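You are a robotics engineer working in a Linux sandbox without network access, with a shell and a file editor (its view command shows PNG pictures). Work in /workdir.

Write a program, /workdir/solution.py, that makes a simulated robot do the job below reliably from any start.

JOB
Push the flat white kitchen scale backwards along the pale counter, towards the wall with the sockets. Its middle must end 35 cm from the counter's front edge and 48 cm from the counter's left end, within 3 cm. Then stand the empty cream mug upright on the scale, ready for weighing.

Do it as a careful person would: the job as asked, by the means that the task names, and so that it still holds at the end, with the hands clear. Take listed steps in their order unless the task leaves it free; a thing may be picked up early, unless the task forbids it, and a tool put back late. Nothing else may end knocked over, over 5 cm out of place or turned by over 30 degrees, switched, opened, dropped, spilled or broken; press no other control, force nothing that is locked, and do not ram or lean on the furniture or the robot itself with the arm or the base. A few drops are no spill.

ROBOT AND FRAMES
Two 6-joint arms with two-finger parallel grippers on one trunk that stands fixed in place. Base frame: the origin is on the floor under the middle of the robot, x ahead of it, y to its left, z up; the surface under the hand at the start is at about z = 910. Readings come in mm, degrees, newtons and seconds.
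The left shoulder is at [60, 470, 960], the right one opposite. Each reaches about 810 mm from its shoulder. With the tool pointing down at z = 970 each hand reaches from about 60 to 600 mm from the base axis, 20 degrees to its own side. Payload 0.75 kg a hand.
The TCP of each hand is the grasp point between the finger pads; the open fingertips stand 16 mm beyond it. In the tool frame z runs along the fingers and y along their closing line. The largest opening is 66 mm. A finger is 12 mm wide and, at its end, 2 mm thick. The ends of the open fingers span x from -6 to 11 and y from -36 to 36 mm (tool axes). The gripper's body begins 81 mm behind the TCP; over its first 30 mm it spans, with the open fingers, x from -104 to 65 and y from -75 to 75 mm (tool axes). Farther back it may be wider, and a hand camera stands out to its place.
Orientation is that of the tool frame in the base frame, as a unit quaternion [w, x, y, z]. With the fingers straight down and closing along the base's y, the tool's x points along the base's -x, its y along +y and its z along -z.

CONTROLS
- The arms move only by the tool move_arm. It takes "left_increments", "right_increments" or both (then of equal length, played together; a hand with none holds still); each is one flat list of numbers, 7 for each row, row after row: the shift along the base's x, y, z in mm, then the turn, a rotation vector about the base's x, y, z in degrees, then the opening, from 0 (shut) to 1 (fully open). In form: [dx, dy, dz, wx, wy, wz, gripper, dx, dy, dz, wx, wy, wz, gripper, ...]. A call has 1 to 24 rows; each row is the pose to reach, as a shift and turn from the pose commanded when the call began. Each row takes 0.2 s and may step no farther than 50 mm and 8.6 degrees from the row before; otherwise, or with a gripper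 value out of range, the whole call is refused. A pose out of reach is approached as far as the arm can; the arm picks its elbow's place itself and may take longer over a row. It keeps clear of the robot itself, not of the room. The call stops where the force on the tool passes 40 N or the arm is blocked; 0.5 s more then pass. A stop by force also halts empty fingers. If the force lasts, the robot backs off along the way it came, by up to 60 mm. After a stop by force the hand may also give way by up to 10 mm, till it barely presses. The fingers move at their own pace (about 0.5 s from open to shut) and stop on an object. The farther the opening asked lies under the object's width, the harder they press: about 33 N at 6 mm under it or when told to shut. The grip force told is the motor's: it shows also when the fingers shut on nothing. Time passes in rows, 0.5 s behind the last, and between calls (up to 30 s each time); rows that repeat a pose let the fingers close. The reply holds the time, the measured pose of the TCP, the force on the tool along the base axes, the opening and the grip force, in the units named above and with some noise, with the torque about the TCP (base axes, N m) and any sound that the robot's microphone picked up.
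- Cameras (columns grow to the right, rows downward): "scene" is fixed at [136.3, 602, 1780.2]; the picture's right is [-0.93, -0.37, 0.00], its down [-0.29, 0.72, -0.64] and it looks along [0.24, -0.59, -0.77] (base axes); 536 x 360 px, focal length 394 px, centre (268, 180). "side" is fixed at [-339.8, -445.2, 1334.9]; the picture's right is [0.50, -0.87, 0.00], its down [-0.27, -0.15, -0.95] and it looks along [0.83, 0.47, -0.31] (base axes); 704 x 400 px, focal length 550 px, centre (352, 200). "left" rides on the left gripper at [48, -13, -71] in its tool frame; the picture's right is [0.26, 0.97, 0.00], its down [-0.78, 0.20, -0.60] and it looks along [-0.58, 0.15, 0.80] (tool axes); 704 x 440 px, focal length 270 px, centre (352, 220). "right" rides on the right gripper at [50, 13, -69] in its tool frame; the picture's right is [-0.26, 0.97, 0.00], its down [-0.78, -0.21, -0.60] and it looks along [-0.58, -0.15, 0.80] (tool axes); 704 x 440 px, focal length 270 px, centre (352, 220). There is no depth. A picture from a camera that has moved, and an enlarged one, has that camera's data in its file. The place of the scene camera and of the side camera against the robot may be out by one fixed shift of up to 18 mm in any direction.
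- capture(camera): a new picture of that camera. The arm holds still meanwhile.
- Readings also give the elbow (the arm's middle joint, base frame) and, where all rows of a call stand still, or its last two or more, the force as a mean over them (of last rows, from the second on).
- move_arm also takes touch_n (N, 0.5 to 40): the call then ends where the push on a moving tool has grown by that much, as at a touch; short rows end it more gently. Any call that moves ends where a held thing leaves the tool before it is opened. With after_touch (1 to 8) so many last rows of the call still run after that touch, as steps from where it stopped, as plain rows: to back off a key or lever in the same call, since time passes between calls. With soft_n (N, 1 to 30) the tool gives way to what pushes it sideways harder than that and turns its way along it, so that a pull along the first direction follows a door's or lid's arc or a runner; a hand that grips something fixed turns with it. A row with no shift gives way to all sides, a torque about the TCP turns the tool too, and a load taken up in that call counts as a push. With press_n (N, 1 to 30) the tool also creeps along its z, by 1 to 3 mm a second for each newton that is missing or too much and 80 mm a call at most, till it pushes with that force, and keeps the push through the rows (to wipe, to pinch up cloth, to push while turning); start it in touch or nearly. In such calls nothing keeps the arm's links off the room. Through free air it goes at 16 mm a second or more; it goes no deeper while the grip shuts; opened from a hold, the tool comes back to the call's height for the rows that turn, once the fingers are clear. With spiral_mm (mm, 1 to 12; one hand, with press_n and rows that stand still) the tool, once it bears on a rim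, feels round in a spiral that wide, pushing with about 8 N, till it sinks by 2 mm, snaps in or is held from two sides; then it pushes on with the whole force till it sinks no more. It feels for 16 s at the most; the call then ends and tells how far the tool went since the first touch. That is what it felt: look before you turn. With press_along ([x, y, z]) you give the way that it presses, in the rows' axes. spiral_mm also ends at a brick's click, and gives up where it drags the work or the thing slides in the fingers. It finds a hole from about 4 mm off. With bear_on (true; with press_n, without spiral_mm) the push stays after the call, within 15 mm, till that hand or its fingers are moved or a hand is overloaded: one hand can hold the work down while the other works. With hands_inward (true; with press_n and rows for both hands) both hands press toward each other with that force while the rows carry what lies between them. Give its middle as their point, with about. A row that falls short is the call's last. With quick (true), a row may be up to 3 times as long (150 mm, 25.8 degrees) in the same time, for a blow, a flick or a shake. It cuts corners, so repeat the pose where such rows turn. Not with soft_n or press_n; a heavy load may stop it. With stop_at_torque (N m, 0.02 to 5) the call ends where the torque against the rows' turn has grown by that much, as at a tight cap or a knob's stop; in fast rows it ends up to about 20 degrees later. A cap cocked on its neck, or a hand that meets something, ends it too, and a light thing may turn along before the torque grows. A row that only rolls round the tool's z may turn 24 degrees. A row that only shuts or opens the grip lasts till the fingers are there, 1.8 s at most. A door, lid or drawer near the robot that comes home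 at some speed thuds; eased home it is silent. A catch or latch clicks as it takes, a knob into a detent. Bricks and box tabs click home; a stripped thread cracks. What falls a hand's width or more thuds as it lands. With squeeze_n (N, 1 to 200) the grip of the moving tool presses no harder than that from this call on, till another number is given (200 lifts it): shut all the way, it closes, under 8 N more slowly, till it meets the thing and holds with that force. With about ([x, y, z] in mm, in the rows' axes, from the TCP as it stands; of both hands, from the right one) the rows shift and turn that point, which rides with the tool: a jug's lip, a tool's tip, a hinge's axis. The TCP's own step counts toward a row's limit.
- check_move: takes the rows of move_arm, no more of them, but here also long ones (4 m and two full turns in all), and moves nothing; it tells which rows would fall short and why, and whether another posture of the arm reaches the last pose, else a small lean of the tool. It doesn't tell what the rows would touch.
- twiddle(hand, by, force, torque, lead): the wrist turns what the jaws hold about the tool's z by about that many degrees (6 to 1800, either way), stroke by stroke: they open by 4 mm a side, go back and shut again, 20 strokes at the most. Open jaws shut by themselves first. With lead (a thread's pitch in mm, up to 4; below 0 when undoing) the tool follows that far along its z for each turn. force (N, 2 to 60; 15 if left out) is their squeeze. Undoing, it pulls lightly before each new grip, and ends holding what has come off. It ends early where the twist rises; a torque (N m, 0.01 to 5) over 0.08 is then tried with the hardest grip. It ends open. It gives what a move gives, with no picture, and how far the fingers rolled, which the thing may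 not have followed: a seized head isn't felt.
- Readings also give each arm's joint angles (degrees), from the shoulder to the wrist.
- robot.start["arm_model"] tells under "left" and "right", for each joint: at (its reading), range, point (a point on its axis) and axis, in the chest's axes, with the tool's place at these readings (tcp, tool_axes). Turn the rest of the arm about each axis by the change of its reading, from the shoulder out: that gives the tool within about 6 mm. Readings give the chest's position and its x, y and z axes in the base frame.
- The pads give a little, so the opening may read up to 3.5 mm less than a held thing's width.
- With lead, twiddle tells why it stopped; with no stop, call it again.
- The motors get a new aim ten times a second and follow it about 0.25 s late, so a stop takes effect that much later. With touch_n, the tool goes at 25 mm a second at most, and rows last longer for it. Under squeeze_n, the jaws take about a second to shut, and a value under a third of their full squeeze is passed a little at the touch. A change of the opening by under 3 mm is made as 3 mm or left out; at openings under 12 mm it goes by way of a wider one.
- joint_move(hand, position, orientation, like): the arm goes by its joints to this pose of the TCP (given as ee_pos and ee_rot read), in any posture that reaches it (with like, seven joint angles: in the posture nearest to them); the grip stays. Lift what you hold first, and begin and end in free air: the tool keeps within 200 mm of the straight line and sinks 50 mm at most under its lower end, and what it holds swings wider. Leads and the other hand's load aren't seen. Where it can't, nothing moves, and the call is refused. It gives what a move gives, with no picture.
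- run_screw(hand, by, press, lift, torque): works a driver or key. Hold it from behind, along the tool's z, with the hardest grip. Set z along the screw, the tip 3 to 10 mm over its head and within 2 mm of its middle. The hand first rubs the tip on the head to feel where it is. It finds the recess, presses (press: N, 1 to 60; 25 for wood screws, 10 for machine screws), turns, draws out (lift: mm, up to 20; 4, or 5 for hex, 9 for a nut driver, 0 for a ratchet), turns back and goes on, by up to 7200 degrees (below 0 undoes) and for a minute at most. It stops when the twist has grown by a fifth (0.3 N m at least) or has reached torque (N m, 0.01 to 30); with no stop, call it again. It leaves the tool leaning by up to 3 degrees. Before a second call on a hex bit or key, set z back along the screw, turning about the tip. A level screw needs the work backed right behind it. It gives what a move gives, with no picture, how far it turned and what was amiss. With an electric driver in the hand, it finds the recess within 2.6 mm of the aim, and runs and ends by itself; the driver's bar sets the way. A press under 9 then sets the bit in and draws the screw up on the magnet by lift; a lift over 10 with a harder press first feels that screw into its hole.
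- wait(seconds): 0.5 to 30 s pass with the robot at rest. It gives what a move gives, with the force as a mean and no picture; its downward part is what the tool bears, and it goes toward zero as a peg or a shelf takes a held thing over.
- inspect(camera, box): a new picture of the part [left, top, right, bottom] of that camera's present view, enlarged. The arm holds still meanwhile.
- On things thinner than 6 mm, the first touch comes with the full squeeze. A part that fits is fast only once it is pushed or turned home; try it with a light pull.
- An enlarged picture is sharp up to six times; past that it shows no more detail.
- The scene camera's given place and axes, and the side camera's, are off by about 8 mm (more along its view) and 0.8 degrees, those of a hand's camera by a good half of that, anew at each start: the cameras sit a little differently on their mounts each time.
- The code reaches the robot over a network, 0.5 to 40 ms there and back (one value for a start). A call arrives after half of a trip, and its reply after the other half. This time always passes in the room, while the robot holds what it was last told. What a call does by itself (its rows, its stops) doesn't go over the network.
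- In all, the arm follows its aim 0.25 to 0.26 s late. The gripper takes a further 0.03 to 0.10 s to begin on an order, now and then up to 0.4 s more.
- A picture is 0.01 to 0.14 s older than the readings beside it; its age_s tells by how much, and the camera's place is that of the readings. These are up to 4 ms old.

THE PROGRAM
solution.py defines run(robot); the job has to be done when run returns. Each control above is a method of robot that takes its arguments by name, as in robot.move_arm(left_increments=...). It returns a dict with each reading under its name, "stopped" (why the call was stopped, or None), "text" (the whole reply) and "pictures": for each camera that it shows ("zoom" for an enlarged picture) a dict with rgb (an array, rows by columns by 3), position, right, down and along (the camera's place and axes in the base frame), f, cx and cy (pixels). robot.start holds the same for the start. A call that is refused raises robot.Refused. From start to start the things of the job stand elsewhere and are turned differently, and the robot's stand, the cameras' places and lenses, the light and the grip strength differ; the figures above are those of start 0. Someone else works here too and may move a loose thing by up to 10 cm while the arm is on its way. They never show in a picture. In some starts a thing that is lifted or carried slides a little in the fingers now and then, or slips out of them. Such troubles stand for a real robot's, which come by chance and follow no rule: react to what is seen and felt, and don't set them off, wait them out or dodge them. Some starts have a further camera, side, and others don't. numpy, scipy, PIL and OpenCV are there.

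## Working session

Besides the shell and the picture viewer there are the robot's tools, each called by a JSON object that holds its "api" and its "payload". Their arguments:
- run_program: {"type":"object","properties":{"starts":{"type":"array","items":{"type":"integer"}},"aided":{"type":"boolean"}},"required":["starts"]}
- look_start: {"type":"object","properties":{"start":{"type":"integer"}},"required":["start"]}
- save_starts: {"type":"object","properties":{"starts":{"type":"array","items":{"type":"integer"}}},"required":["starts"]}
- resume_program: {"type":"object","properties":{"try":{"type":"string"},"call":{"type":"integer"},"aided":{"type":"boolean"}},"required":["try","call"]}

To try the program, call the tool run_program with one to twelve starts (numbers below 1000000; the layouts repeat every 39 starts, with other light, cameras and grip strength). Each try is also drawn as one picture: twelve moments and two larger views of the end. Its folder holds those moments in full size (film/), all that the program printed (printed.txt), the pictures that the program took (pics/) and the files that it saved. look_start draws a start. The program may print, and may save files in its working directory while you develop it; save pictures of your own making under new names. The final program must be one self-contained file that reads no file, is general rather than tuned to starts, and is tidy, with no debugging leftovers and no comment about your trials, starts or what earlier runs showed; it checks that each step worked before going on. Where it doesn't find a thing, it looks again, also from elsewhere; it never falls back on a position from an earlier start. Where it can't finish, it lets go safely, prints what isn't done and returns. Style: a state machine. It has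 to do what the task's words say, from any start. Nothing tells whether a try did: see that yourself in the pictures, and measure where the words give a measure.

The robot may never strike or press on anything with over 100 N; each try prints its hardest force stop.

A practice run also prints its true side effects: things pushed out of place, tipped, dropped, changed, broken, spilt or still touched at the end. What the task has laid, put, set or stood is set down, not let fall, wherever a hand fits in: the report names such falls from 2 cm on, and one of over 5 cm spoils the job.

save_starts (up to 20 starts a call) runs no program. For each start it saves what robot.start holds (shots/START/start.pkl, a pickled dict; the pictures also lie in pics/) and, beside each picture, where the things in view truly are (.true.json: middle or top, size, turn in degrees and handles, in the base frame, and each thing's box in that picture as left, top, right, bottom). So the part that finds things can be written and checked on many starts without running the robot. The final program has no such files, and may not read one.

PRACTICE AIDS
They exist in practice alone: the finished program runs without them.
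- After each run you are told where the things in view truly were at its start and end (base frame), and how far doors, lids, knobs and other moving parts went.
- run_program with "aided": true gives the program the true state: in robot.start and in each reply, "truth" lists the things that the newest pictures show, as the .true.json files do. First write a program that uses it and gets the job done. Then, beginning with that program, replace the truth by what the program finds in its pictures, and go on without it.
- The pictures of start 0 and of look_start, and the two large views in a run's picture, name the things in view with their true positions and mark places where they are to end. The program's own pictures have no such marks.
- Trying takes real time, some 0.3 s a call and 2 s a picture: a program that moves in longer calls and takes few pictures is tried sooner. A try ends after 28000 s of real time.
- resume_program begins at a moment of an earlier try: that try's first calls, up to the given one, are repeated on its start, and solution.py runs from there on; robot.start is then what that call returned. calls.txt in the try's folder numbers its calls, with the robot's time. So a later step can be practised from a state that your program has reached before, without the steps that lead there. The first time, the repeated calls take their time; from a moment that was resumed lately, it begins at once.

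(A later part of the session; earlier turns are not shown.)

```bash
cd /workdir && cat dev/p1_head.py dev/p2_view.py dev/p5_mug.py
```

```text
"""Pushes the kitchen scale to its place on the counter, then stands the cream mug on it.

Lengths are in mm and angles in radians, in the base frame unless a name says otherwise.
The arms' readings are a little off, so every contact is aimed from a close picture in which
the thing itself shows how the hand really stands.
"""
from collections import defaultdict
from contextlib import suppress
from dataclasses import dataclass, replace
from itertools import permutations, product

import cv2
import numpy as np
from scipy.optimize import least_squares
from scipy.spatial.transform import Rotation

rad = np.radians
UP = np.array([0.0, 0.0, 1.0])

COUNTER_Z = 910.0
# The front edge lies about here or somewhat farther off; pictures tell where.
COUNTER_FRONT = 275.0
LAMP_HEIGHT = 1400.0
FREE_AIR_X, FREE_AIR_Z = 520.0, COUNTER_Z + 145.0

# The front edge is rounded: its middle lies this far behind the outline that shows from above.
EDGE_ROUNDING = 8.0
GOAL_FROM_CORNER = np.array([350.0 + EDGE_ROUNDING, -480.0])
GOAL_TOLERANCE = 30.0

# The scale's own axes: x from the display to the logo, y to the left, origin in its middle.
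SCALE_HALF = np.array([110.0, 85.0])
SCALE_CORNER_RADIUS = 20.0
SCALE_Z = COUNTER_Z + 18.0
DISPLAY, DISPLAY_HALF = np.array([-86.0, 0.0]), np.array([12.0, 30.0])
BUTTON, BUTTON_RADIUS = np.array([-86.0, -55.0]), 8.8
LOGO, LOGO_HALF = np.array([92.0, 0.0]), np.array([3.0, 20.5])

MUG_RADIUS, MUG_WALL, MUG_HEIGHT, HANDLE_REACH = 39.0, 4.0, 95.0, 77.0
MUG_DEPTH = 89.0

# Corners of the open finger on the tool's +y side: back root, back tip, front tip, front root.
FINGER = np.array([[18.0, 63.0, -42.0], [8.4, 33.0, 16.0], [-2.0, 33.0, 16.0], [-23.0, 38.5, -42.0]])
FULL_OPENING = 66.0

# How far a hand's camera may be from its reading: in height, and tilted about x and y.
CAMERA_SLACK = np.array([6.0, rad(3), rad(3)])
# How far the places may differ that two postures give for one thing.
FRAME_SLACK = 16.0


# ---------------------------------------------------------------- geometry

def turn(axis, angle):
    """Rotation matrices about the x (0), y (1) or z (2) axis."""
    angle = np.asarray(angle, float)
    i, j = (axis + 1) % 3, (axis + 2) % 3
    m = np.zeros(angle.shape + (3, 3))
    m[..., axis, axis] = 1.0
    m[..., i, i] = m[..., j, j] = np.cos(angle)
    m[..., j, i], m[..., i, j] = np.sin(angle), -np.sin(angle)
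    return m


def rotation(vector):
    return Rotation.from_rotvec(vector).as_matrix()


def rotation_vector(matrix):
    return Rotation.from_matrix(matrix).as_rotvec()


def wrap(angle):
    return (angle + np.pi) % (2 * np.pi) - np.pi


def norm(v):
    return np.linalg.norm(v, axis=-1)


def unit(v):
    return v / np.maximum(norm(v), 1e-9)[..., None]


def direction(angle):
    return np.stack([np.cos(angle), np.sin(angle)], -1)


RING = direction(np.arange(48) * 2 * np.pi / 48)


def bearing(v):
    return np.arctan2(v[..., 1], v[..., 0])


def at_height(xy, z):
    xy = np.asarray(xy, float)
    return np.stack(np.broadcast_arrays(xy[..., 0], xy[..., 1], z), -1)


def grid(*axes):
    return np.stack(np.meshgrid(*axes, indexing="ij"), -1)


def span(half, step):
    count = int(round(half / step))
    return np.arange(-count, count + 1) * float(step)


@dataclass
class Place:
    """A position and a heading on the counter."""
    xy: np.ndarray
    yaw: float = 0.0

    def outward(self, local):
        return self.xy + np.asarray(local) @ turn(2, self.yaw)[:2, :2].T

    def inward(self, xy):
        return (np.asarray(xy) - self.xy) @ turn(2, self.yaw)[:2, :2]


@dataclass
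class Mug(Place):
    """A standing mug: its axis, the bearing of its handle (None if unknown) and its rim's height."""
    rim: float = COUNTER_Z + MUG_HEIGHT

    def distance(self, points):
        above = points[..., 2] - self.rim
        body = np.hypot(np.maximum(norm(points[..., :2] - self.xy) - MUG_RADIUS, 0), np.maximum(above, 0))
        return np.minimum(body, self.handle_distance(points))

    def handle_distance(self, points):
        if self.yaw is None:
            level = norm(points[..., :2] - self.xy) - HANDLE_REACH
        else:
            local = self.inward(points[..., :2])
            level = np.hypot(local[..., 0] - np.clip(local[..., 0], MUG_RADIUS, HANDLE_REACH - 6), local[..., 1]) - 6
        return np.hypot(np.maximum(level, 0), np.maximum(points[..., 2] - self.rim + 8, 0))


# ---------------------------------------------------------------- pictures

@dataclass
class View:
    """A picture with its camera. tone is the logarithm of the colours, which evens out the light;
    free is one where the picture may be used; pivot is the TCP, about which the camera's errors turn it."""
    tone: np.ndarray
    position: np.ndarray
    pivot: np.ndarray
    axes: np.ndarray
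    focal: float
    centre: np.ndarray
    free: np.ndarray

    @classmethod
    def of(cls, picture):
        tone = np.log(np.asarray(picture["rgb"], np.float32) + 10.0)
        axes = np.array([picture["right"], picture["down"], picture["along"]], float).T
        position = np.array(picture["position"], float)
        return cls(tone, position, position, rotation(rotation_vector(axes)), picture["f"],
                   np.array([picture["cx"], picture["cy"]]) - 0.5, np.ones(tone.shape[:2], np.float32))

    def corrected(self, shift, twist):
        turned, pivot = rotation(twist), self.pivot + shift
        position = pivot + turned @ (self.position - self.pivot)
        return replace(self, position=position, pivot=pivot, axes=turned @ self.axes)

    def project(self, points):
        local = (points - self.position) @ self.axes
        return self.centre + self.focal * local[..., :2] / np.maximum(local[..., 2:], 1e-3)

    def sees(self, points):
        return pick(self.free, self.project(points)) > 0.99

    def tones(self, points):
        return pick(self.tone, self.project(points))[self.sees(points)]

    def outline(self, points):
        return cv2.convexHull(np.clip(self.project(points.reshape(-1, 3)), -2e4, 2e4).astype(np.int32))

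    def without(self, points):
        """The view with what lies within these points left out."""
        return replace(self, free=cv2.fillConvexPoly(self.free.copy(), self.outline(points), 0))

    def pixel_size(self, point):
        return float((point - self.position) @ self.axes[:, 2]) / self.focal


def pick(image, pixels):
    """The image's values at these pixels, zero outside it."""
    flat = np.clip(pixels, -1e4, 1e4).reshape(-1, 2).astype(np.float32)
    rows = np.pad(flat, ((0, -len(flat) % 1024), (0, 0))).reshape(-1, 1024, 2)
    values = cv2.remap(image, rows, None, cv2.INTER_LINEAR)
    return values.reshape((-1,) + image.shape[2:])[:len(flat)].reshape(pixels.shape[:-1] + image.shape[2:])


def blur(image, sigma):
    return cv2.GaussianBlur(image, (0, 0), sigma)


def grey(tone):
    return tone.mean(-1)


def green(tone):
    return tone[..., 1] - (tone[..., 0] + tone[..., 2]) / 2


def yellow(tone):
    return (tone[..., 0] + tone[..., 1]) / 2 - tone[..., 2]


def peak_offset(before, peak, after):
    """Where a parabola through three samples peaks, from the middle one."""
    return np.clip(0.5 * (after - before) / np.maximum(2 * peak - before - after, 1e-9), -0.5, 0.5)


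def across(view, points, tangents):
    """Pixels of points on a contour and the contour's normals in the picture."""
    pixels = view.project(points)
    along = unit(view.project(points + 0.5 * tangents) - pixels)
    return pixels, np.stack([along[..., 1], -along[..., 0]], -1)


def steps(image, pixels, normals, width=1.0):
    return pick(image, pixels + width * normals) - pick(image, pixels - width * normals)


def nearest_edges(response, pixels, normals, reach):
    """Where the response peaks along each normal, within reach pixels, and how strongly."""
    offsets = span(reach + 0.5, 0.5)
    values = response(pixels[:, None] + offsets[:, None] * normals[:, None], normals[:, None])
    best = 1 + np.argmax((values * np.exp(-0.5 * (offsets / reach) ** 2))[:, 1:-1], 1)
    before, peak, after = (values[np.arange(len(best)), best + k] for k in (-1, 0, 1))
    return pixels + (offsets[best] + 0.5 * peak_offset(before, peak, after))[:, None] * normals, peak


def find_glare(view):
    """The lamp's mirror image, far under the counter, from the dazzling spot that it makes on it; or None."""
    cells = at_height(grid(COUNTER_FRONT + np.arange(0, 400, 4.0), view.position[1] + span(300, 4)), COUNTER_Z)
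    brightness = blur(pick(view.tone.min(-1), view.project(cells)) * view.sees(cells), 2.0)
    spot = cells[np.unravel_index(np.argmax(brightness), brightness.shape)]
    if brightness.max() < np.log(235) or brightness.max() < np.median(brightness[view.sees(cells)]) + 0.2:
        return None
    return spot + (spot - view.position) * LAMP_HEIGHT / (view.position[2] - COUNTER_Z)


def finger_contour():
    """Points and tangents on the fingers' outlines near their tips, the finger to their right."""
    points, tangents = [], []
    for side in (1, -1):
        root, back, front, toe = FINGER * [1, side, 1]
        for a, b, reach in ((back, root, 0.5), (front, back, 0.8), (front, toe, 0.4)):
            sense = -side if b is toe else side
            for share in np.linspace(0.2 if b is back else 0.04, reach, 9):
                points.append(a + share * (b - a))
                tangents.append(sense * unit(b - a))
    return np.array(points), np.array(tangents)


def mount_shift(view):
    """How far a hand's camera (a view in tool axes) is off its mount, from the open fingers; or None."""
    image = grey(blur(view.tone, 1.0))
    points, tangents = finger_contour()
    shifts = grid(span(14, 1.25), span(12, 1.25), span(16, 2)).reshape(-1, 3)
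    pixels, normals = across(view, points - shifts[:, None], tangents)
    score = np.minimum(steps(image, pixels, normals, 3.5), 0.6).mean(1)
    shift = shifts[np.argmax(score)]
    for reach in (4, 2):
        pixels, normals = across(view, points - shift, tangents)
        edges, strength = nearest_edges(lambda p, n: steps(image, p, n), pixels, normals, reach)
        weight = np.clip(strength / 0.3, 0, 1)
        fit = least_squares(lambda s: weight * ((view.project(points - s) - edges) * normals).sum(1),
                            shift, loss="cauchy")
        shift = fit.x
    agree = ((strength > 0.2) & (np.abs(fit.fun) < 1.5)).reshape(6, -1).mean(1)
    return shift if agree.min() > 0.5 and agree.mean() > 0.8 else None


# ---------------------------------------------------------------- finding the mugs

def rim_candidates(view, around, reach, height):
    """Middles of circles as wide as a mug's rim at this height, the roundest first."""
    step = 1.5
    cells = around + grid(span(reach[0] + 45, step), span(reach[1] + 45, step))
    pixels = view.project(at_height(cells, height))
    free = cv2.erode((pick(view.free, pixels) > 0.99).astype(np.float32), np.ones((5, 5)))
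    dx, dy = np.gradient(blur(pick(view.tone, pixels), 1.0), axis=(0, 1))
    weight = free / ((dx ** 2 + dy ** 2).sum(-1) + 0.02 ** 2)
    offsets = grid(span(45, step), span(45, step))
    band = np.exp(-0.5 * ((norm(offsets) - MUG_RADIUS + MUG_WALL / 2) / 2.5) ** 2)
    band, twice = band / band.sum(), 2 * bearing(offsets)
    score = (cv2.filter2D((dx ** 2 - dy ** 2).sum(-1) * weight, -1, band * np.cos(twice))
             + cv2.filter2D((2 * dx * dy).sum(-1) * weight, -1, band * np.sin(twice)))
    score /= np.maximum(cv2.filter2D(free, -1, band), 0.6)
    peaks = np.argwhere((score == cv2.dilate(score, np.ones((15, 15)))) & (score > 0.15))
    return sorted(((score[tuple(p)], cells[tuple(p)]) for p in peaks), key=lambda c: -c[0])[:8]


def mug_body(mug):
    return at_height(mug.xy + (MUG_RADIUS + 2) * RING, [[mug.rim], [mug.rim - MUG_HEIGHT]])


def counter_tones(view, mug):
    points = at_height(mug.xy + np.concatenate([r * RING for r in (55, 80, 105, 130, 155)]), COUNTER_Z)
    return view.without(mug_body(mug)).tones(points[points[:, 0] > COUNTER_FRONT + 15])


def mug_kind(view, mug):
    """Tells "cream" from "other" mugs by their colours against the counter's; None if it is no mug."""
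    around = counter_tones(view, mug)
    inside = view.tones(at_height(mug.xy + np.concatenate([r * RING for r in (24, 28, 32)]), mug.rim))
    outside = view.tones(at_height(mug.xy + MUG_RADIUS * RING, [[mug.rim - 4], [mug.rim - 25], [mug.rim - 50]]))
    if min(len(around), len(inside), len(outside)) < 20:
        return None
    if np.median(grey(inside)) > np.median(grey(around)) - 0.25:
        return None
    yellower, greener = (np.percentile(tint(inside), 25) - np.median(tint(around)) for tint in (yellow, green))
    if greener > 0.02 and (yellower > 0.065 or mug.rim > COUNTER_Z + MUG_HEIGHT):
        return "cream"
    bluer = np.median(yellow(around)) - np.percentile(yellow(outside), 8)
    return "other" if greener < -0.02 and yellower > -0.08 and bluer > 0.13 else None


def find_handle(view, mug, sign):
    """The bearing of a handle that is more (sign 1) or less (-1) yellow than what lies beside it; or None."""
    angles = rad(np.arange(0, 360, 3))
    arc = np.array([[48, 12], [54, 13], [60, 16], [66, 23], [70, 33], [71, 45]])
    local = arc[:, None, :1] * [1, 0] + np.array([0, 13, -13])[:, None] * [0, 1]
    points = at_height(mug.xy + np.einsum("kij,abj->kabi", turn(2, angles)[:, :2, :2], local), mug.rim - arc[:, 1:])
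    tint = sign * pick(yellow(blur(view.tone, 1.0)), view.project(points))
    seen = view.without(mug_body(mug)).sees(points).all(-1)
    ridge = tint[..., 0] - (tint[..., 1:].max(-1) + tint[..., 1:].mean(-1)) / 2
    score = share(np.clip(ridge, -0.2, 0.2) * seen, seen, 1, 4)
    score = blur(np.tile(score, 3)[None], 1.5)[0, len(angles):-len(angles)]
    best = np.argmax(score)
    elsewhere = np.abs(wrap(angles - angles[best])) > rad(25)
    clear = score[best] > max(0.03, 2.2 * score[elsewhere].max()) and (seen.sum(1) >= 3).mean() > 0.6
    return wrap(angles[best]) if clear else None


def mug_contour(eye, mug):
    """Points and tangents of the edges that a mug shows to an eye, and which of them lie inside it.

    The tangents run so that the mug's middle is on the same side of all of them."""
    radial, tangents = at_height(RING, 0.0), at_height(RING @ [[0, -1], [1, 0]], 0.0)
    lip = at_height(mug.xy, mug.rim - MUG_WALL / 2) + (MUG_RADIUS - MUG_WALL / 2) * radial
    near_side = ((eye - lip) * radial).sum(1) > 0
    lip = lip + np.where(near_side, -1, 1)[:, None] * MUG_WALL / 2 * unit(np.cross(eye - lip, tangents))
    floor = at_height(mug.xy + (MUG_RADIUS - MUG_WALL) * RING, mug.rim - MUG_DEPTH)
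    crossing = floor + (eye - floor) * MUG_DEPTH / (eye[2] - floor[0, 2])
    in_sight = norm(crossing[:, :2] - mug.xy) < MUG_RADIUS - 2.5 * MUG_WALL
    parts = [(lip, tangents, near_side), (floor[in_sight], tangents[in_sight], np.ones(in_sight.sum(), bool))]
    offset = eye[:2] - mug.xy
    if norm(offset) > 2 * MUG_RADIUS:
        for side in (1, -1):
            flank = mug.xy + MUG_RADIUS * direction(bearing(offset) + side * np.arccos(MUG_RADIUS / norm(offset)))
            points = at_height(flank, mug.rim - np.arange(10.0, 80.0, 7.0))
            parts.append((points, np.tile(-side * UP, (len(points), 1)), np.zeros(len(points), bool)))
    return map(np.concatenate, zip(*parts))


def fit_mug(view, mug):
    """Refines a mug's place and the camera's height and tilt together. Gives view and mug, or None."""
    def unpack(p):
        return view.corrected(p[2] * UP, [p[3], p[4], 0.0]), replace(mug, xy=p[:2])

    def response(pixels, normals):
        return np.where(inner[:, None], 0.5 * steps(grey(smooth), pixels, normals, 1.2),
                        -steps(creaminess, pixels, normals, 1.2))

    def errors(p):
        misses = ((unpack(p)[0].project(points + at_height(p[:2] - now.xy, 0.0)) - edges) * normals).sum(1)
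        return np.concatenate([np.arctan(weight * misses / (0.6 + 0.4 / size)), p[2:] / CAMERA_SLACK])

    size = view.pixel_size(at_height(mug.xy, mug.rim))
    smooth = blur(view.tone, max(0.8, 0.6 / size))
    creaminess = np.tanh((yellow(smooth) - np.median(yellow(counter_tones(view, mug))) - 0.06) / 0.06) * 0.06
    p = np.array([*mug.xy, 0.0, 0.0, 0.0])
    for reach in (6.0, 4.0, 2.0):
        seen, now = unpack(p)
        points, tangents, inner = mug_contour(seen.position, now)
        pixels, normals = across(seen, points, tangents)
        edges, strength = nearest_edges(response, pixels, normals, max(reach / size, 2.0))
        free = pick(view.free, pixels + 3 * normals) * pick(view.free, pixels - 3 * normals) > 0.99
        weight = np.clip(strength / 0.04, 0, 1) * free
        fit = least_squares(errors, p, x_scale=[1, 1, 1, 0.01, 0.01])
        p = fit.x
    good = ((weight > 0.4) & (np.abs(fit.fun[:len(weight)]) < 0.7))[:len(RING)]
    return unpack(p) if good.sum() > max(18, 0.6 * free[:len(RING)].sum()) else None


def mug_droop(view, mug):
    """How much lower than it should a held mug hangs, from its near lip, which shows light against the shade inside."""
    near = RING[((view.position[:2] - mug.xy - MUG_RADIUS * RING) * RING).sum(1) > 0]
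    drops = np.arange(-6.0, 21.0, 0.5)
    lips = at_height(mug.xy + (MUG_RADIUS - MUG_WALL / 2) * near, mug.rim - drops[:, None])
    outside, inside = (pick(grey(blur(view.tone, 1.5)), view.project(lips + offset * UP)) for offset in (-1.5, 1.5))
    seen = view.sees(lips + 3 * UP)
    score = blur(share(np.clip(outside - inside, -0.25, 0.25) * seen, seen, 1, 5)[None], 2.0)[0]
    return drops[np.argmax(score)] if score.max() > 0.06 else 0.0


def find_mugs(view, scale, around, reach):
    """Pairs of kind and mug: those that stand on the counter, the clearest first, then one on the scale."""
    found = []
    for base, middle, extent in ((COUNTER_Z, around, reach), (SCALE_Z, scale.xy, (110, 110))):
        for score, xy in rim_candidates(view, middle, extent, base + MUG_HEIGHT):
            mug = Mug(xy, None, base + MUG_HEIGHT)
            stands = from_scale(scale, xy) > 0 if base == COUNTER_Z else from_scale(scale, xy) < 1.5 * FRAME_SLACK
            kind = mug_kind(view, mug) if score > 0.5 and stands else None
            if kind and all(norm(mug.xy - other.xy) > 1.7 * MUG_RADIUS for _, other in found):
                found.append((kind, replace(mug, yaw=find_handle(view, mug, 1 if kind == "cream" else -1))))
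    return found


def find_litter(view, scale, mugs, front):
    """Points of the small dark things that lie round the scale. Stains are brown and hardly show in the red."""
    view = view.without(at_height(scale.outward(scale_outline(margin=14)), [[COUNTER_Z], [SCALE_Z]]))
    for mug in mugs:
        view = view.without(at_height(mug.xy + (HANDLE_REACH + 10) * RING, [[mug.rim], [COUNTER_Z]]))
    cells = at_height(scale.outward(grid(span(190, 2), span(190, 2))), COUNTER_Z + 5)
    seen = view.sees(cells) & (cells[..., 0] > front + 35)
    red = pick(blur(view.tone[..., 0], 0.7), view.project(cells)) * seen
    return cells[seen & (cv2.morphologyEx(red, cv2.MORPH_BLACKHAT, np.ones((23, 23))) > 0.38)][::3, :2]
```

```bash
cd /workdir && cat dev/p6_arm.py; cat dev/t73.py dev/t75.py; diff dev/bak022/p7_plan.py dev/bak020/p7_plan.py; diff dev/bak022/p8_job.py dev/bak020/p8_job.py; for i in 1_head 2_view 3_scale 4_corner 5_mug 6_arm; do diff dev/bak020/p$i.py dev/p$i.py; done
```

```text
# ---------------------------------------------------------------- the arms

def tool_axes(heading, tilt):
    """Fingers closing level, pointing along the heading and leaning by tilt from straight down."""
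    return turn(2, heading) @ turn(1, np.pi - np.asarray(tilt, float))


def box_edges(low, high, spacing=14.0):
    corners = grid(*zip(low, high)).reshape(-1, 3)
    edges = [np.linspace(a, b, 2 + int(norm(b - a) / spacing))
             for a in corners for b in corners if (a < b).sum() == 1 and (a <= b).all()]
    return np.unique(np.concatenate(edges), axis=0)


def finger_points(opening):
    tip, root = box_edges([-2, 0, 16], [9, 2, 17]), box_edges([-25, 6, -43], [29, 29, -42], 60)
    points = np.concatenate([np.linspace(tip, root, 5).reshape(-1, 3), box_edges([-20, 7, -76], [20, 29, -60], 60)])
    points = points + [0, opening / 2, 0]
    return np.concatenate([points, points * [1, -1, 1]])


def body_points(camera):
    """Points on the gripper's housing, its camera, its motor and the wrist."""
    return np.concatenate([box_edges([-20, -76, -100], [22, 76, -78], 20),
                           box_edges(camera - 12, camera + 12, 30),
                           box_edges([-104, -22, -135], [-30, 22, -92], 40),
                           box_edges([-30, -30, -215], [30, 30, -130], 90)])


def placed(points, position, axes):
    """Points given in tool axes, for each of the tool's poses."""
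    return np.asarray(position)[..., None, :] + points @ np.swapaxes(axes, -1, -2)


def between(first, last, step):
    """Poses on the straight way from one pose to another, at most step mm and step / 6 degrees apart."""
    shift, twist = last[0] - first[0], rotation_vector(last[1] @ first[1].T)
    count = int(np.ceil(max(norm(shift) / step, norm(twist) / rad(step / 6), 1)))
    return [(first[0] + k / count * shift, rotation(k / count * twist) @ first[1]) for k in range(1, count + 1)]


class Arm:
    """One arm's geometry and state. Joints: waist, shoulder, elbow, forearm roll, wrist pitch, wrist roll.

    Its joints are those of the motors. Its poses are the true ones as far as they are known:
    the readings, shifted and twisted by what pictures and touches have shown."""

    def __init__(self, name, start):
        model = start["arm_model"][name]
        points = np.array(model["point"]) + start["chest position"]
        upper = points[3] - points[1]
        self.name, self.side = name, 1 if name == "left" else -1
        self.shoulder = points[1]
        self.upper, self.fore = norm(upper), norm(points[5] - points[3])
        self.hand = norm(np.array(model["tcp"]) - model["point"][5])
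        self.crank = np.arccos(upper[2] / self.upper) * np.sign(upper[0]) - rad(model["at"][1])
        self.limits = rad(np.delete(model["range"], 2, 0))
        self.limits[4, 0] = rad(10)
        self.shift, self.twist = np.zeros(3), np.eye(3)
        self.lag, self.sag = np.zeros((2, 6))
        self.opening, self.calibrated, self.halted = FULL_OPENING, False, False
        self.read(start)
        self.aim, self.heading_for = self.reading, self.joints
        camera = View.of(start["pictures"][name])
        self.camera = replace(camera, position=(camera.position - self.position) @ self.axes,
                              axes=self.axes.T @ camera.axes)
        self.body = body_points(self.camera.position)
        self.view(start["pictures"][name])

    def read(self, reply):
        w, x, y, z = reply[self.name + "_ee_rot"]
        self.reading = np.array(reply[self.name + "_ee_pos"], float), Rotation.from_quat([x, y, z, w]).as_matrix()
        self.width, self.force = reply[self.name + "_width"], reply[self.name + "_force"]
        self.position, self.axes = self.as_true(*self.reading)
        self.joints = self.solve(self.position, self.axes)[0]

    def as_true(self, position, axes):
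        return position + self.shift, self.twist @ axes

    def as_read(self, position, axes):
        return position - self.shift, self.twist.T @ axes

    def view(self, picture):
        """A picture of this hand's camera, placed by the arm's pose. The first good one sets the camera's mount."""
        camera = replace(self.camera, tone=View.of(picture).tone)
        shift = None if self.calibrated or self.width < FULL_OPENING - 2 else mount_shift(camera)
        if shift is not None:
            self.camera, self.calibrated = replace(camera, position=camera.position + shift), True
        return replace(camera, position=self.position + self.axes @ self.camera.position, axes=self.axes @ camera.axes,
                       pivot=self.position, free=self.free_picture(self.width, 3 if self.calibrated else 20))

    def trust(self, view):
        """Takes the hand's true pose from a view of the present pose that was corrected by what it shows."""
        axes = view.axes @ self.camera.axes.T
        self.correct(view.position - axes @ self.camera.position, axes)

    def correct(self, position, axes):
        self.position, self.axes = position, axes
        self.shift, self.twist = position - self.reading[0], axes @ self.reading[1].T

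    def distrust(self):
        """Goes back to the bare readings, as what was learnt holds only for postures like the one it was learnt in."""
        self.correct(*self.reading)

    def holds(self):
        return self.opening == 0 and 1.5 < self.width < 3 * MUG_WALL

    def hull(self, opening=FULL_OPENING):
        return np.concatenate([finger_points(opening), self.body])

    def wrist(self, position, axes):
        position, axes = self.as_read(position, axes)
        return position - self.hand * axes[..., 2]

    def arm_joints(self, wrist):
        """The first three joints for a place of the wrist, and the reach left over there."""
        d = wrist - self.shoulder
        full = self.upper + self.fore
        length = np.clip(norm(d), 60.0, full - 0.1)
        inner = np.arccos((self.upper ** 2 + length ** 2 - self.fore ** 2) / (2 * self.upper * length))
        bend = np.arccos((length ** 2 - self.upper ** 2 - self.fore ** 2) / (2 * self.upper * self.fore))
        lean = np.arctan2(norm(d[..., :2]), d[..., 2]) - inner
        return np.stack([bearing(d), lean - self.crank, bend + self.crank], -1), full - norm(d)

    def solve(self, position, axes):
        """Joints for tool poses, and the room they leave: mm of reach or degrees to a joint's end."""
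        first, spare = self.arm_joints(self.wrist(position, axes))
        m = np.swapaxes(turn(2, first[..., 0]) @ turn(1, first[..., 1] + first[..., 2]), -1, -2) @ self.twist.T @ axes
        last = np.stack([np.arctan2(m[..., 1, 2], m[..., 0, 2]), np.arccos(np.clip(m[..., 2, 2], -1, 1)),
                         np.arctan2(m[..., 2, 1], -m[..., 2, 0])], -1)
        joints = np.concatenate([first, last], -1)
        ends = np.degrees(np.minimum(joints - self.limits[:, 0], self.limits[:, 1] - joints).min(-1))
        return joints, np.minimum(spare, 3 * ends)

    def pose(self, joints):
        q = np.moveaxis(joints, -1, 0)
        waist = turn(2, q[0])
        fore = waist @ turn(1, q[1] + q[2])
        axes = fore @ turn(2, q[3]) @ turn(1, q[4]) @ turn(2, q[5])
        elbow = self.shoulder + self.upper * (waist @ turn(1, q[1] + self.crank))[..., 2]
        return self.as_true(elbow + self.fore * fore[..., 2] + self.hand * axes[..., 2], axes)

    def line(self, position, axes, step=25.0):
        """Joints along a straight way to a pose."""
        return np.array([self.solve(*pose)[0] for pose in between(self.pose(self.heading_for), (position, axes), step)])

    def swing(self, position, axes):
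        """Joints along a way to a pose on which the hand stays in the free air over the counter's front."""
        share = np.linspace(0, 1, 200)[:, None]
        wrist = (1 - share) * self.wrist(self.position, self.axes) + share * self.wrist(position, axes)
        joints = self.joints + share * (self.solve(position, axes)[0] - self.joints)
        joints[:, :3] = self.arm_joints(wrist)[0]
        hull = placed(self.hull(), *self.pose(joints))
        too_low, too_far = FREE_AIR_Z - hull[..., 2].min(1), hull[..., 0].max(1) - FREE_AIR_X
        for axis, sense, excess in ((2, 1, too_low), (0, -1, too_far)):
            allowed = (1 - share[:, 0]) * max(excess[0], 0) + share[:, 0] * max(excess[-1], 0)
            wrist[:, axis] += sense * np.maximum(excess - allowed, 0)
        joints[:, :3] = self.arm_joints(wrist)[0]
        places, turns = self.pose(joints)
        effort = np.maximum(norm(np.diff(places, axis=0)) / 36,
                            norm(rotation_vector(turns[1:] @ turns[:-1].swapaxes(1, 2))) / rad(6))
        effort = np.concatenate([[0], np.cumsum(effort + 1e-9)])
        count = int(np.ceil(effort[-1])) + 1
        marks = np.minimum(np.arange(1, count + 1) - 0.5, count - 1) / (count - 1) * effort[-1]
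        return np.stack([np.interp(marks, effort, column) for column in joints.T], -1)

    def play(self, joints):
        """By how much friction holds each joint back; in the shoulder it grows with the arm's stretch."""
        stretch = self.upper * np.sin(joints[1] + self.crank) + self.fore * np.sin(joints[1] + joints[2])
        return rad([0.2, np.interp(stretch, [150, 560], [0.55, 1.2]), 0.55, 0.15, 0.2, 0.15])

    def aims(self, path):
        """The poses to command for a path, each joint led by its sag and by the play that friction leaves."""
        aims = [self.aim]
        for joints in path:
            self.lag = np.clip(self.lag + 8 * (joints - self.heading_for), -self.play(joints), self.play(joints))
            aims += between(aims[-1], self.as_read(*self.pose(joints + self.lag + self.sag)), 48.0)
            self.heading_for = joints
        return aims[1:]

    def rows(self, aims):
        """The flat rows of one move_arm call."""
        (origin, origin_axes), self.aim = self.aim, aims[-1]
        return [float(number) for position, axes in aims for number in
                (*(position - origin), *np.degrees(rotation_vector(axes @ origin_axes.T)), self.opening / FULL_OPENING)]

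    def learn_sag(self):
        """Takes what the arm stands off its command now as the lead that it needs from here on.

        After a stop it is the command that is in doubt, not the sag."""
        if self.halted:
            self.aim = self.as_read(*self.pose(self.joints + self.lag + self.sag))
        self.sag = self.solve(*self.as_true(*self.aim))[0] - self.joints - self.lag
        self.heading_for, self.halted = self.joints, False

    def halt(self):
        """After a stop the robot holds the arm about where it stands."""
        self.aim, self.heading_for, self.halted = self.reading, self.joints, True

    def free_picture(self, opening, slack):
        """One where the camera's picture isn't covered by the fingers."""
        free = np.ones(self.camera.free.shape, np.uint8)
        for side in (1, -1):
            finger = FINGER + [0, (opening - FULL_OPENING) / 2, 0]
            root = finger[[0, 0, 3, 3]] + [[4, 0, -4], [0, 0, -25], [-2, 0, -6], [5, 0, -50]]
            cv2.fillConvexPoly(free, self.camera.outline(np.concatenate([finger, root]) * [1, side, 1]), 0)
        return cv2.erode(free, np.ones((2 * slack + 1,) * 2, np.uint8)).astype(np.float32)

    def margins(self, positions, axes, points):
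        """By how many degrees these points would lie clear of the fingers and the picture's border, for each pose."""
        camera = self.camera
        free = np.pad(self.free_picture(self.width, 0)[1:-1, 1:-1], 1).astype(np.uint8)
        pixels = camera.project((points - positions[:, None]) @ axes)
        stretch = (1 + (norm(pixels - camera.centre) / camera.focal) ** 2) ** 0.8
        return np.degrees(pick(cv2.distanceTransform(free, cv2.DIST_L2, 3), pixels) / camera.focal / stretch)

    def easy(self, positions, axes):
        """Those of the poses that the arm takes with ease."""
        joints, spare = self.solve(positions, axes)
        keep = (spare > 15) & (np.abs(joints[:, 3]) < rad(100)) & (np.abs(joints[:, 5]) < rad(160))
        return positions[keep], axes[keep]

    def lookouts(self, target, low, high, count=200000):
        """Poses with the camera in a box, looking more or less at the target."""
        random = np.random.default_rng(0)
        eyes = random.uniform(low, high, (count, 3))
        along = unit(unit(target - eyes) + random.normal(0, 0.25, (count, 3)))
        right = unit(np.cross(along, at_height(direction(random.uniform(-np.pi, np.pi, count)), 0.0)))
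        axes = np.stack([right, np.cross(along, right), along], -1) @ self.camera.axes.T
        return self.easy(eyes - axes @ self.camera.position, axes)

    def poses_over(self, position, axes, low, high, count=20000):
        """Poses over a given one by low to high mm, turned only a little against it."""
        random = np.random.default_rng(0)
        return self.easy(position + random.uniform([-120, -120, low], [120, 120, high], (count, 3)),
                         rotation(random.normal(0, rad(9), (count, 3))) @ axes)
exec(open('dev/data.py').read())
from itertools import groupby
O=pickle.load(open('v/carry.pkl','rb'))
def prof(o):
    cam=View(**o['cam']); tone=np.log(o['rgb'].astype(np.float32)+10)
    root,tip=FINGER[:2]+[0,(o['w']-FULL_OPENING)/2,0]
    shares=np.arange(0,52,1)/58
    line=tip+shares[:,None]*(root-tip)
    pts=np.stack([line*[1,0,1]+[0,-o['side'],0]*(tip[1]+k*(line[:,1:2]-tip[1])) for k in (.45,.55,.65,.75)])
    return pick(tone,cam.project(pts)).mean(0)
P=[prof(o) for o in O]
def cover(p,ky,th,soft):
    g=grey(p)+ky*yellow(p); return np.clip((g-np.median(g[-8:])-th)/soft+.5,0,1).sum()
G=[list(g) for k,g in groupby(range(len(O)),key=lambda i:(O[i]['d'],O[i]['cid']))]
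for ky in (0,1,2):
  for th,soft in ((.2,.2),(.3,.3),(.4,.3),(.4,.6)):
    C=np.array([cover(p,ky,th,soft) for p in P]); calm=[];slid=[]
    for g in G:
        for i in g[1:]:
            ddz=O[i]['dz']-O[g[0]]['dz']; dt=O[i]['mt']-O[g[0]]['mt']
            if abs(ddz)<6 and dt<4: calm.append(C[g[0]]-C[i])
            if ddz>10: slid.append(C[g[0]]-C[i])
    hi=[i for i in range(len(O)) if O[i]['tilt']>rad(28)]
    print(ky,th,soft,'calm',np.percentile(calm,[1,50,95,99,100]),'slid',np.percentile(slid,[0,20,50,100]),'abs slid',np.percentile([C[i] for i in hi if O[i]['dz']>13],[0,50,90,100]),'abs calm',np.percentile([C[i] for i in hi if O[i]['dz']<6],[0,3,10,50]))
exec(open('dev/t73.py').read().split('for ky in')[0])
for g in G:
    o=O[g[0]]; c=[cover(P[i],1,.25,.3) for i in g]
    if np.ptp(c)>6 or max(O[i]['dz'] for i in g)>10: print(o['d'].ljust(12),f"{o['arm'][0]}{o['side']:2.0f} t{np.degrees(o['tilt']):2.0f}",' '.join(f"{O[i]['dz']:.0f}/{O[i]['mt']}:{x:.0f}" for i,x in zip(g,c)))
5c5
< FREE_DEPTH, LANE_HALF_WIDTH, LANE_FLARE = 277.0, 175.0, 90.0
---
> BACK_X, LANE_HALF_WIDTH, LANE_FLARE = FREE_AIR_X + 30, 175.0, 90.0
17,20d16
<     @property
<     def front(self):
<         return COUNTER_FRONT if self.goal is None else self.goal[0] - GOAL_FROM_CORNER[0]
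< 
26c22
<         ahead = self.front + FREE_DEPTH - points[..., 0]
---
>         ahead = BACK_X - points[..., 0]
207c203
<         push.on_top = tips[:, 0].max() < room.front + 25 or room.litter_clearance(tips) < 25
---
>         push.on_top = tips[:, 0].max() < COUNTER_FRONT + 22 or room.litter_clearance(tips) < 25
233c229
<             for i in np.flatnonzero((lengths[:, -1] > 8) & (lengths[:, :-1] > 18).all(1) & (misses < worst_miss)):
---
>             for i in np.flatnonzero((lengths.min(1) > 8) & (misses < worst_miss)):
262,264c258
< # A carried mug has room under it to slide in the fingers without dragging; it comes lower over its target.
< CARRY_GAP, LAST_GAP = 30.0, 17.0
< LEAST_SPARE, EASY_REACH = 22.0, 700.0
---
> CARRY_GAP, LEAST_SPARE = 17.0, 22.0
307,308c301
<         gaps = np.interp(marks[-1] - along, [0, 35], [LAST_GAP, CARRY_GAP])
<         return xy, below + gaps + MUG_HEIGHT, self.heading + self.turn * along / marks[-1]
---
>         return xy, below + CARRY_GAP + MUG_HEIGHT, self.heading + self.turn * along / marks[-1]
325c318
<     for higher in ((positions + LAST_GAP * UP, axes), pinch.clear_of(positions, axes)):
---
>     for higher in ((positions + CARRY_GAP * UP, axes), pinch.clear_of(positions, axes)):
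356c349,350
<         for via in np.array([midway, [min(mug.xy[0], room.front + 175), end[1] + 50], [room.front + 58, midway[1]]]):
---
>         for via in np.array([midway, [min(mug.xy[0], COUNTER_FRONT + 175), end[1] + 50],
>                              [COUNTER_FRONT + 55, midway[1]]]):
370,374c364,366
<     """Places for the mug on the scale: its middle or, where that is far to reach, some way toward the nearer shoulder."""
<     toward = min((arm.shoulder[:2] - scale.xy for arm in arms), key=norm)
<     offsets = max(norm(toward) - EASY_REACH, 0) + np.array([0, 12, 24])
<     return [((offset / 15) ** 2, Mug(scale.xy + offset * unit(toward), None, SCALE_Z + MUG_HEIGHT))
<             for offset in offsets if offset < 55]
---
>     """Places for the mug on the scale: its middle, or a little toward the nearer shoulder."""
>     toward = unit(min((arm.shoulder[:2] - scale.xy for arm in arms), key=norm))
>     return [((offset / 15) ** 2, Mug(scale.xy + offset * toward, None, SCALE_Z + MUG_HEIGHT)) for offset in (0, 12, 24)]
379c371
<     spots = grid(room.front + np.array([72, 127, 182]), room.goal[1] + np.arange(-150, 401, 50)).reshape(-1, 2)
---
>     spots = grid(COUNTER_FRONT + np.array([70, 125, 180]), room.goal[1] + np.arange(-150, 401, 50)).reshape(-1, 2)
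234c234
<                     self.litter = find_litter(view, self.scale, self.room(self.mug).mugs, corner[0])
---
>                     self.litter = find_litter(view, self.scale, self.room(self.mug).mugs)
243c243
<         spots += [self.goal + [-225, y] for y in (250, 80, 380, -100)] + [self.scale.xy]
---
>         spots += [np.array([COUNTER_FRONT + 130, self.goal[1] + y]) for y in (250, 80, 380, -100)] + [self.scale.xy]
329,331c329
<         """Slides the scale in short strokes, for as long as a look after each shows that it goes along.
< 
<         Where the look shows that the fingers lost some way before they met it, they make up for that."""
---
>         """Slides the scale in short strokes, for as long as a look after each shows that it goes along."""
336c334
<         start, way, stops, lost = self.scale, direction(self.scale.yaw + push.hold.way), 0, 0.0
---
>         start, way, stops = self.scale, direction(self.scale.yaw + push.hold.way), 0
342c340
<             before, (position, axes) = arm.position, push.pose(start, strokes[0] + lost, 1.5 * min(stops, 2))
---
>             before, (position, axes) = arm.position, push.pose(start, strokes[0], 1.5 * min(stops, 2))
346,347c344,345
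<             drift = scale_drift(hands.look(arm), self.scale, 20)
<             if drift is None or norm(drift - (drift @ way) * way) > 10 or lost - drift @ way > 26:
---
>             drift = scale_drift(hands.look(arm), self.scale, 16)
>             if drift is None or norm(drift - (drift @ way) * way) > 10:
353,356c351
<             extra = min(-drift @ way, arm.solve(*push.pose(start, length + lost))[1] - 3)
<             if strokes[0] and extra > 5:
<                 lost += extra
<             elif arrived or behind[:2] @ way < 8:
---
>             if arrived or behind[:2] @ way < 8:
398c393
<         if arm.solve(*pinch.pose(self.mug.xy, self.mug.rim + LAST_GAP, carry.heading))[1] < LEAST_SPARE - 6:
---
>         if arm.solve(*pinch.pose(self.mug.xy, self.mug.rim + CARRY_GAP, carry.heading))[1] < LEAST_SPARE - 6:
20a21
> # The front edge lies about here or somewhat farther off; pictures tell where.
105c105
<     if brightness.max() < max(np.log(235), np.median(brightness[view.sees(cells)]) + 0.2):
---
>     if brightness.max() < np.log(235) or brightness.max() < np.median(brightness[view.sees(cells)]) + 0.2:
140c140
< def find_litter(view, scale, mugs):
---
> def find_litter(view, scale, mugs, front):
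146c146
<     seen = view.sees(cells) & (cells[..., 0] > COUNTER_FRONT + 35)
---
>     seen = view.sees(cells) & (cells[..., 0] > front + 35)
```

```bash
cd /workdir && cp dev/p7_plan.py dev/p7_drag.bak && cp dev/p8_job.py dev/p8_drag.bak && cp dev/bak022/p7_plan.py dev/bak022/p8_job.py dev/ && python3 dev/t75.py | head -70; cat dev/t70.py; cat dev/ed.py
```

```text
013_start40  l-1 t 4 22/2:5 23/2:4 21/1:10
013_start40  r 1 t38 14/3:15 16/3:12 16/3:14 16/3:10 16/3:11 21/4:5
013_start46  r 1 t39 4/7:34 22/12:21 15/7:18 15/7:18 16/7:18 17/6:18
013_start55  r-1 t33 2/2:16 1/3:16 3/6:12 2/9:5
013_start56  l 1 t48 2/1:24 4/4:15 4/4:16 4/3:12 5/3:9 6/2:7 6/3:6
014_start48  r-1 t33 1/1:25 2/5:17 1/5:17 0/5:17 0/5:17
014_start52  l-1 t 6 0/1:22 14/2:11 15/2:11
014_start56  l 1 t48 3/4:30 3/3:30 6/7:11 7/7:11 7/6:10 7/6:9
015_start80  r 1 t38 2/1:36 16/2:13 16/2:13
015_start85  r 1 t45 -0/5:24 25/10:7 22/3:7
015_start90  l-1 t20 15/3:15 15/3:15 15/2:16
018_start92  l 1 t48 17/5:18 18/5:18 30/13:17 21/5:22 25/10:14
018_start95  l 1 t48 18/5:5 17/5:7 21/9:2 22/10:1 22/10:2
022_start40  r 1 t42 0/2:27 3/4:19
022_start52  r 1 t43 -1/2:39 2/10:28 2/11:29 1/11:28 0/12:28 -0/12:28
022_start86  r-1 t35 -0/1:30 0/2:26 0/2:26 0/2:27 1/5:21
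022_start95  l 1 t47 15/5:16 19/6:13 19/5:13 20/4:10 21/3:6 21/3:7
023_start95  l 1 t49 3/6:20 4/8:15 6/7:15 7/6:10 7/5:14
exec(open('dev/data.py').read())
out=[]
for d in sorted(sum([glob.glob(f'runs/{r}_*') for r in sys.argv[1:]],[])):
    L=pickle.load(open(d+'/log.pkl','rb')); truth={}; n=-1; held=None; dz={}
    for name,k,r in L:
        if name=='mark': continue
        n+=1; note_truth(truth,r)
        if name=='move_arm':
            h='left' if 'left_increments' in k else 'right'
            if k[h+'_increments'][-1]==0 and 'cream' in truth:
                now=r[h+'_ee_pos'][2]-truth['cream']['centre'][2]
                if held is None: held=now
            else: held=None
        if held is not None: dz[n]=now-held
    last=None; cid=0
    for tag,a,v,rgb,T in hand_views(d):
        if tag=='carry':
            M=true_mug(T['cream'])
            if last!='carry': side=np.sign((a.position[:2]-M.xy)@a.axes[:2,1]); tilt=np.arccos(-a.axes[2,2]); cid+=1
            out.append(dict(d=d[5:],n=a.n,cid=cid,arm=a.name,side=side,tilt=tilt,dz=dz.get(a.n,0),mt=T['cream']['tilt'],w=a.width,rgb=rgb,cam=replace(a.camera,tone=None,free=None),axes=a.axes))
        last=tag
pickle.dump([{**o,'cam':vars(o['cam'])} for o in out],open('v/carry.pkl','wb')); print(len(out))
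def sub(f,a,b):
    f='/workdir/dev/'+f
    s=open(f).read(); assert s.count(a)==1,(f,a,s.count(a)); open(f,'w').write(s.replace(a,b))
def between(f,a,b,new):
    f='/workdir/dev/'+f
    s=open(f).read(); i=s.index(a); j=s.index(b,i) if b else len(s); open(f,'w').write(s[:i]+new+s[j:])
```

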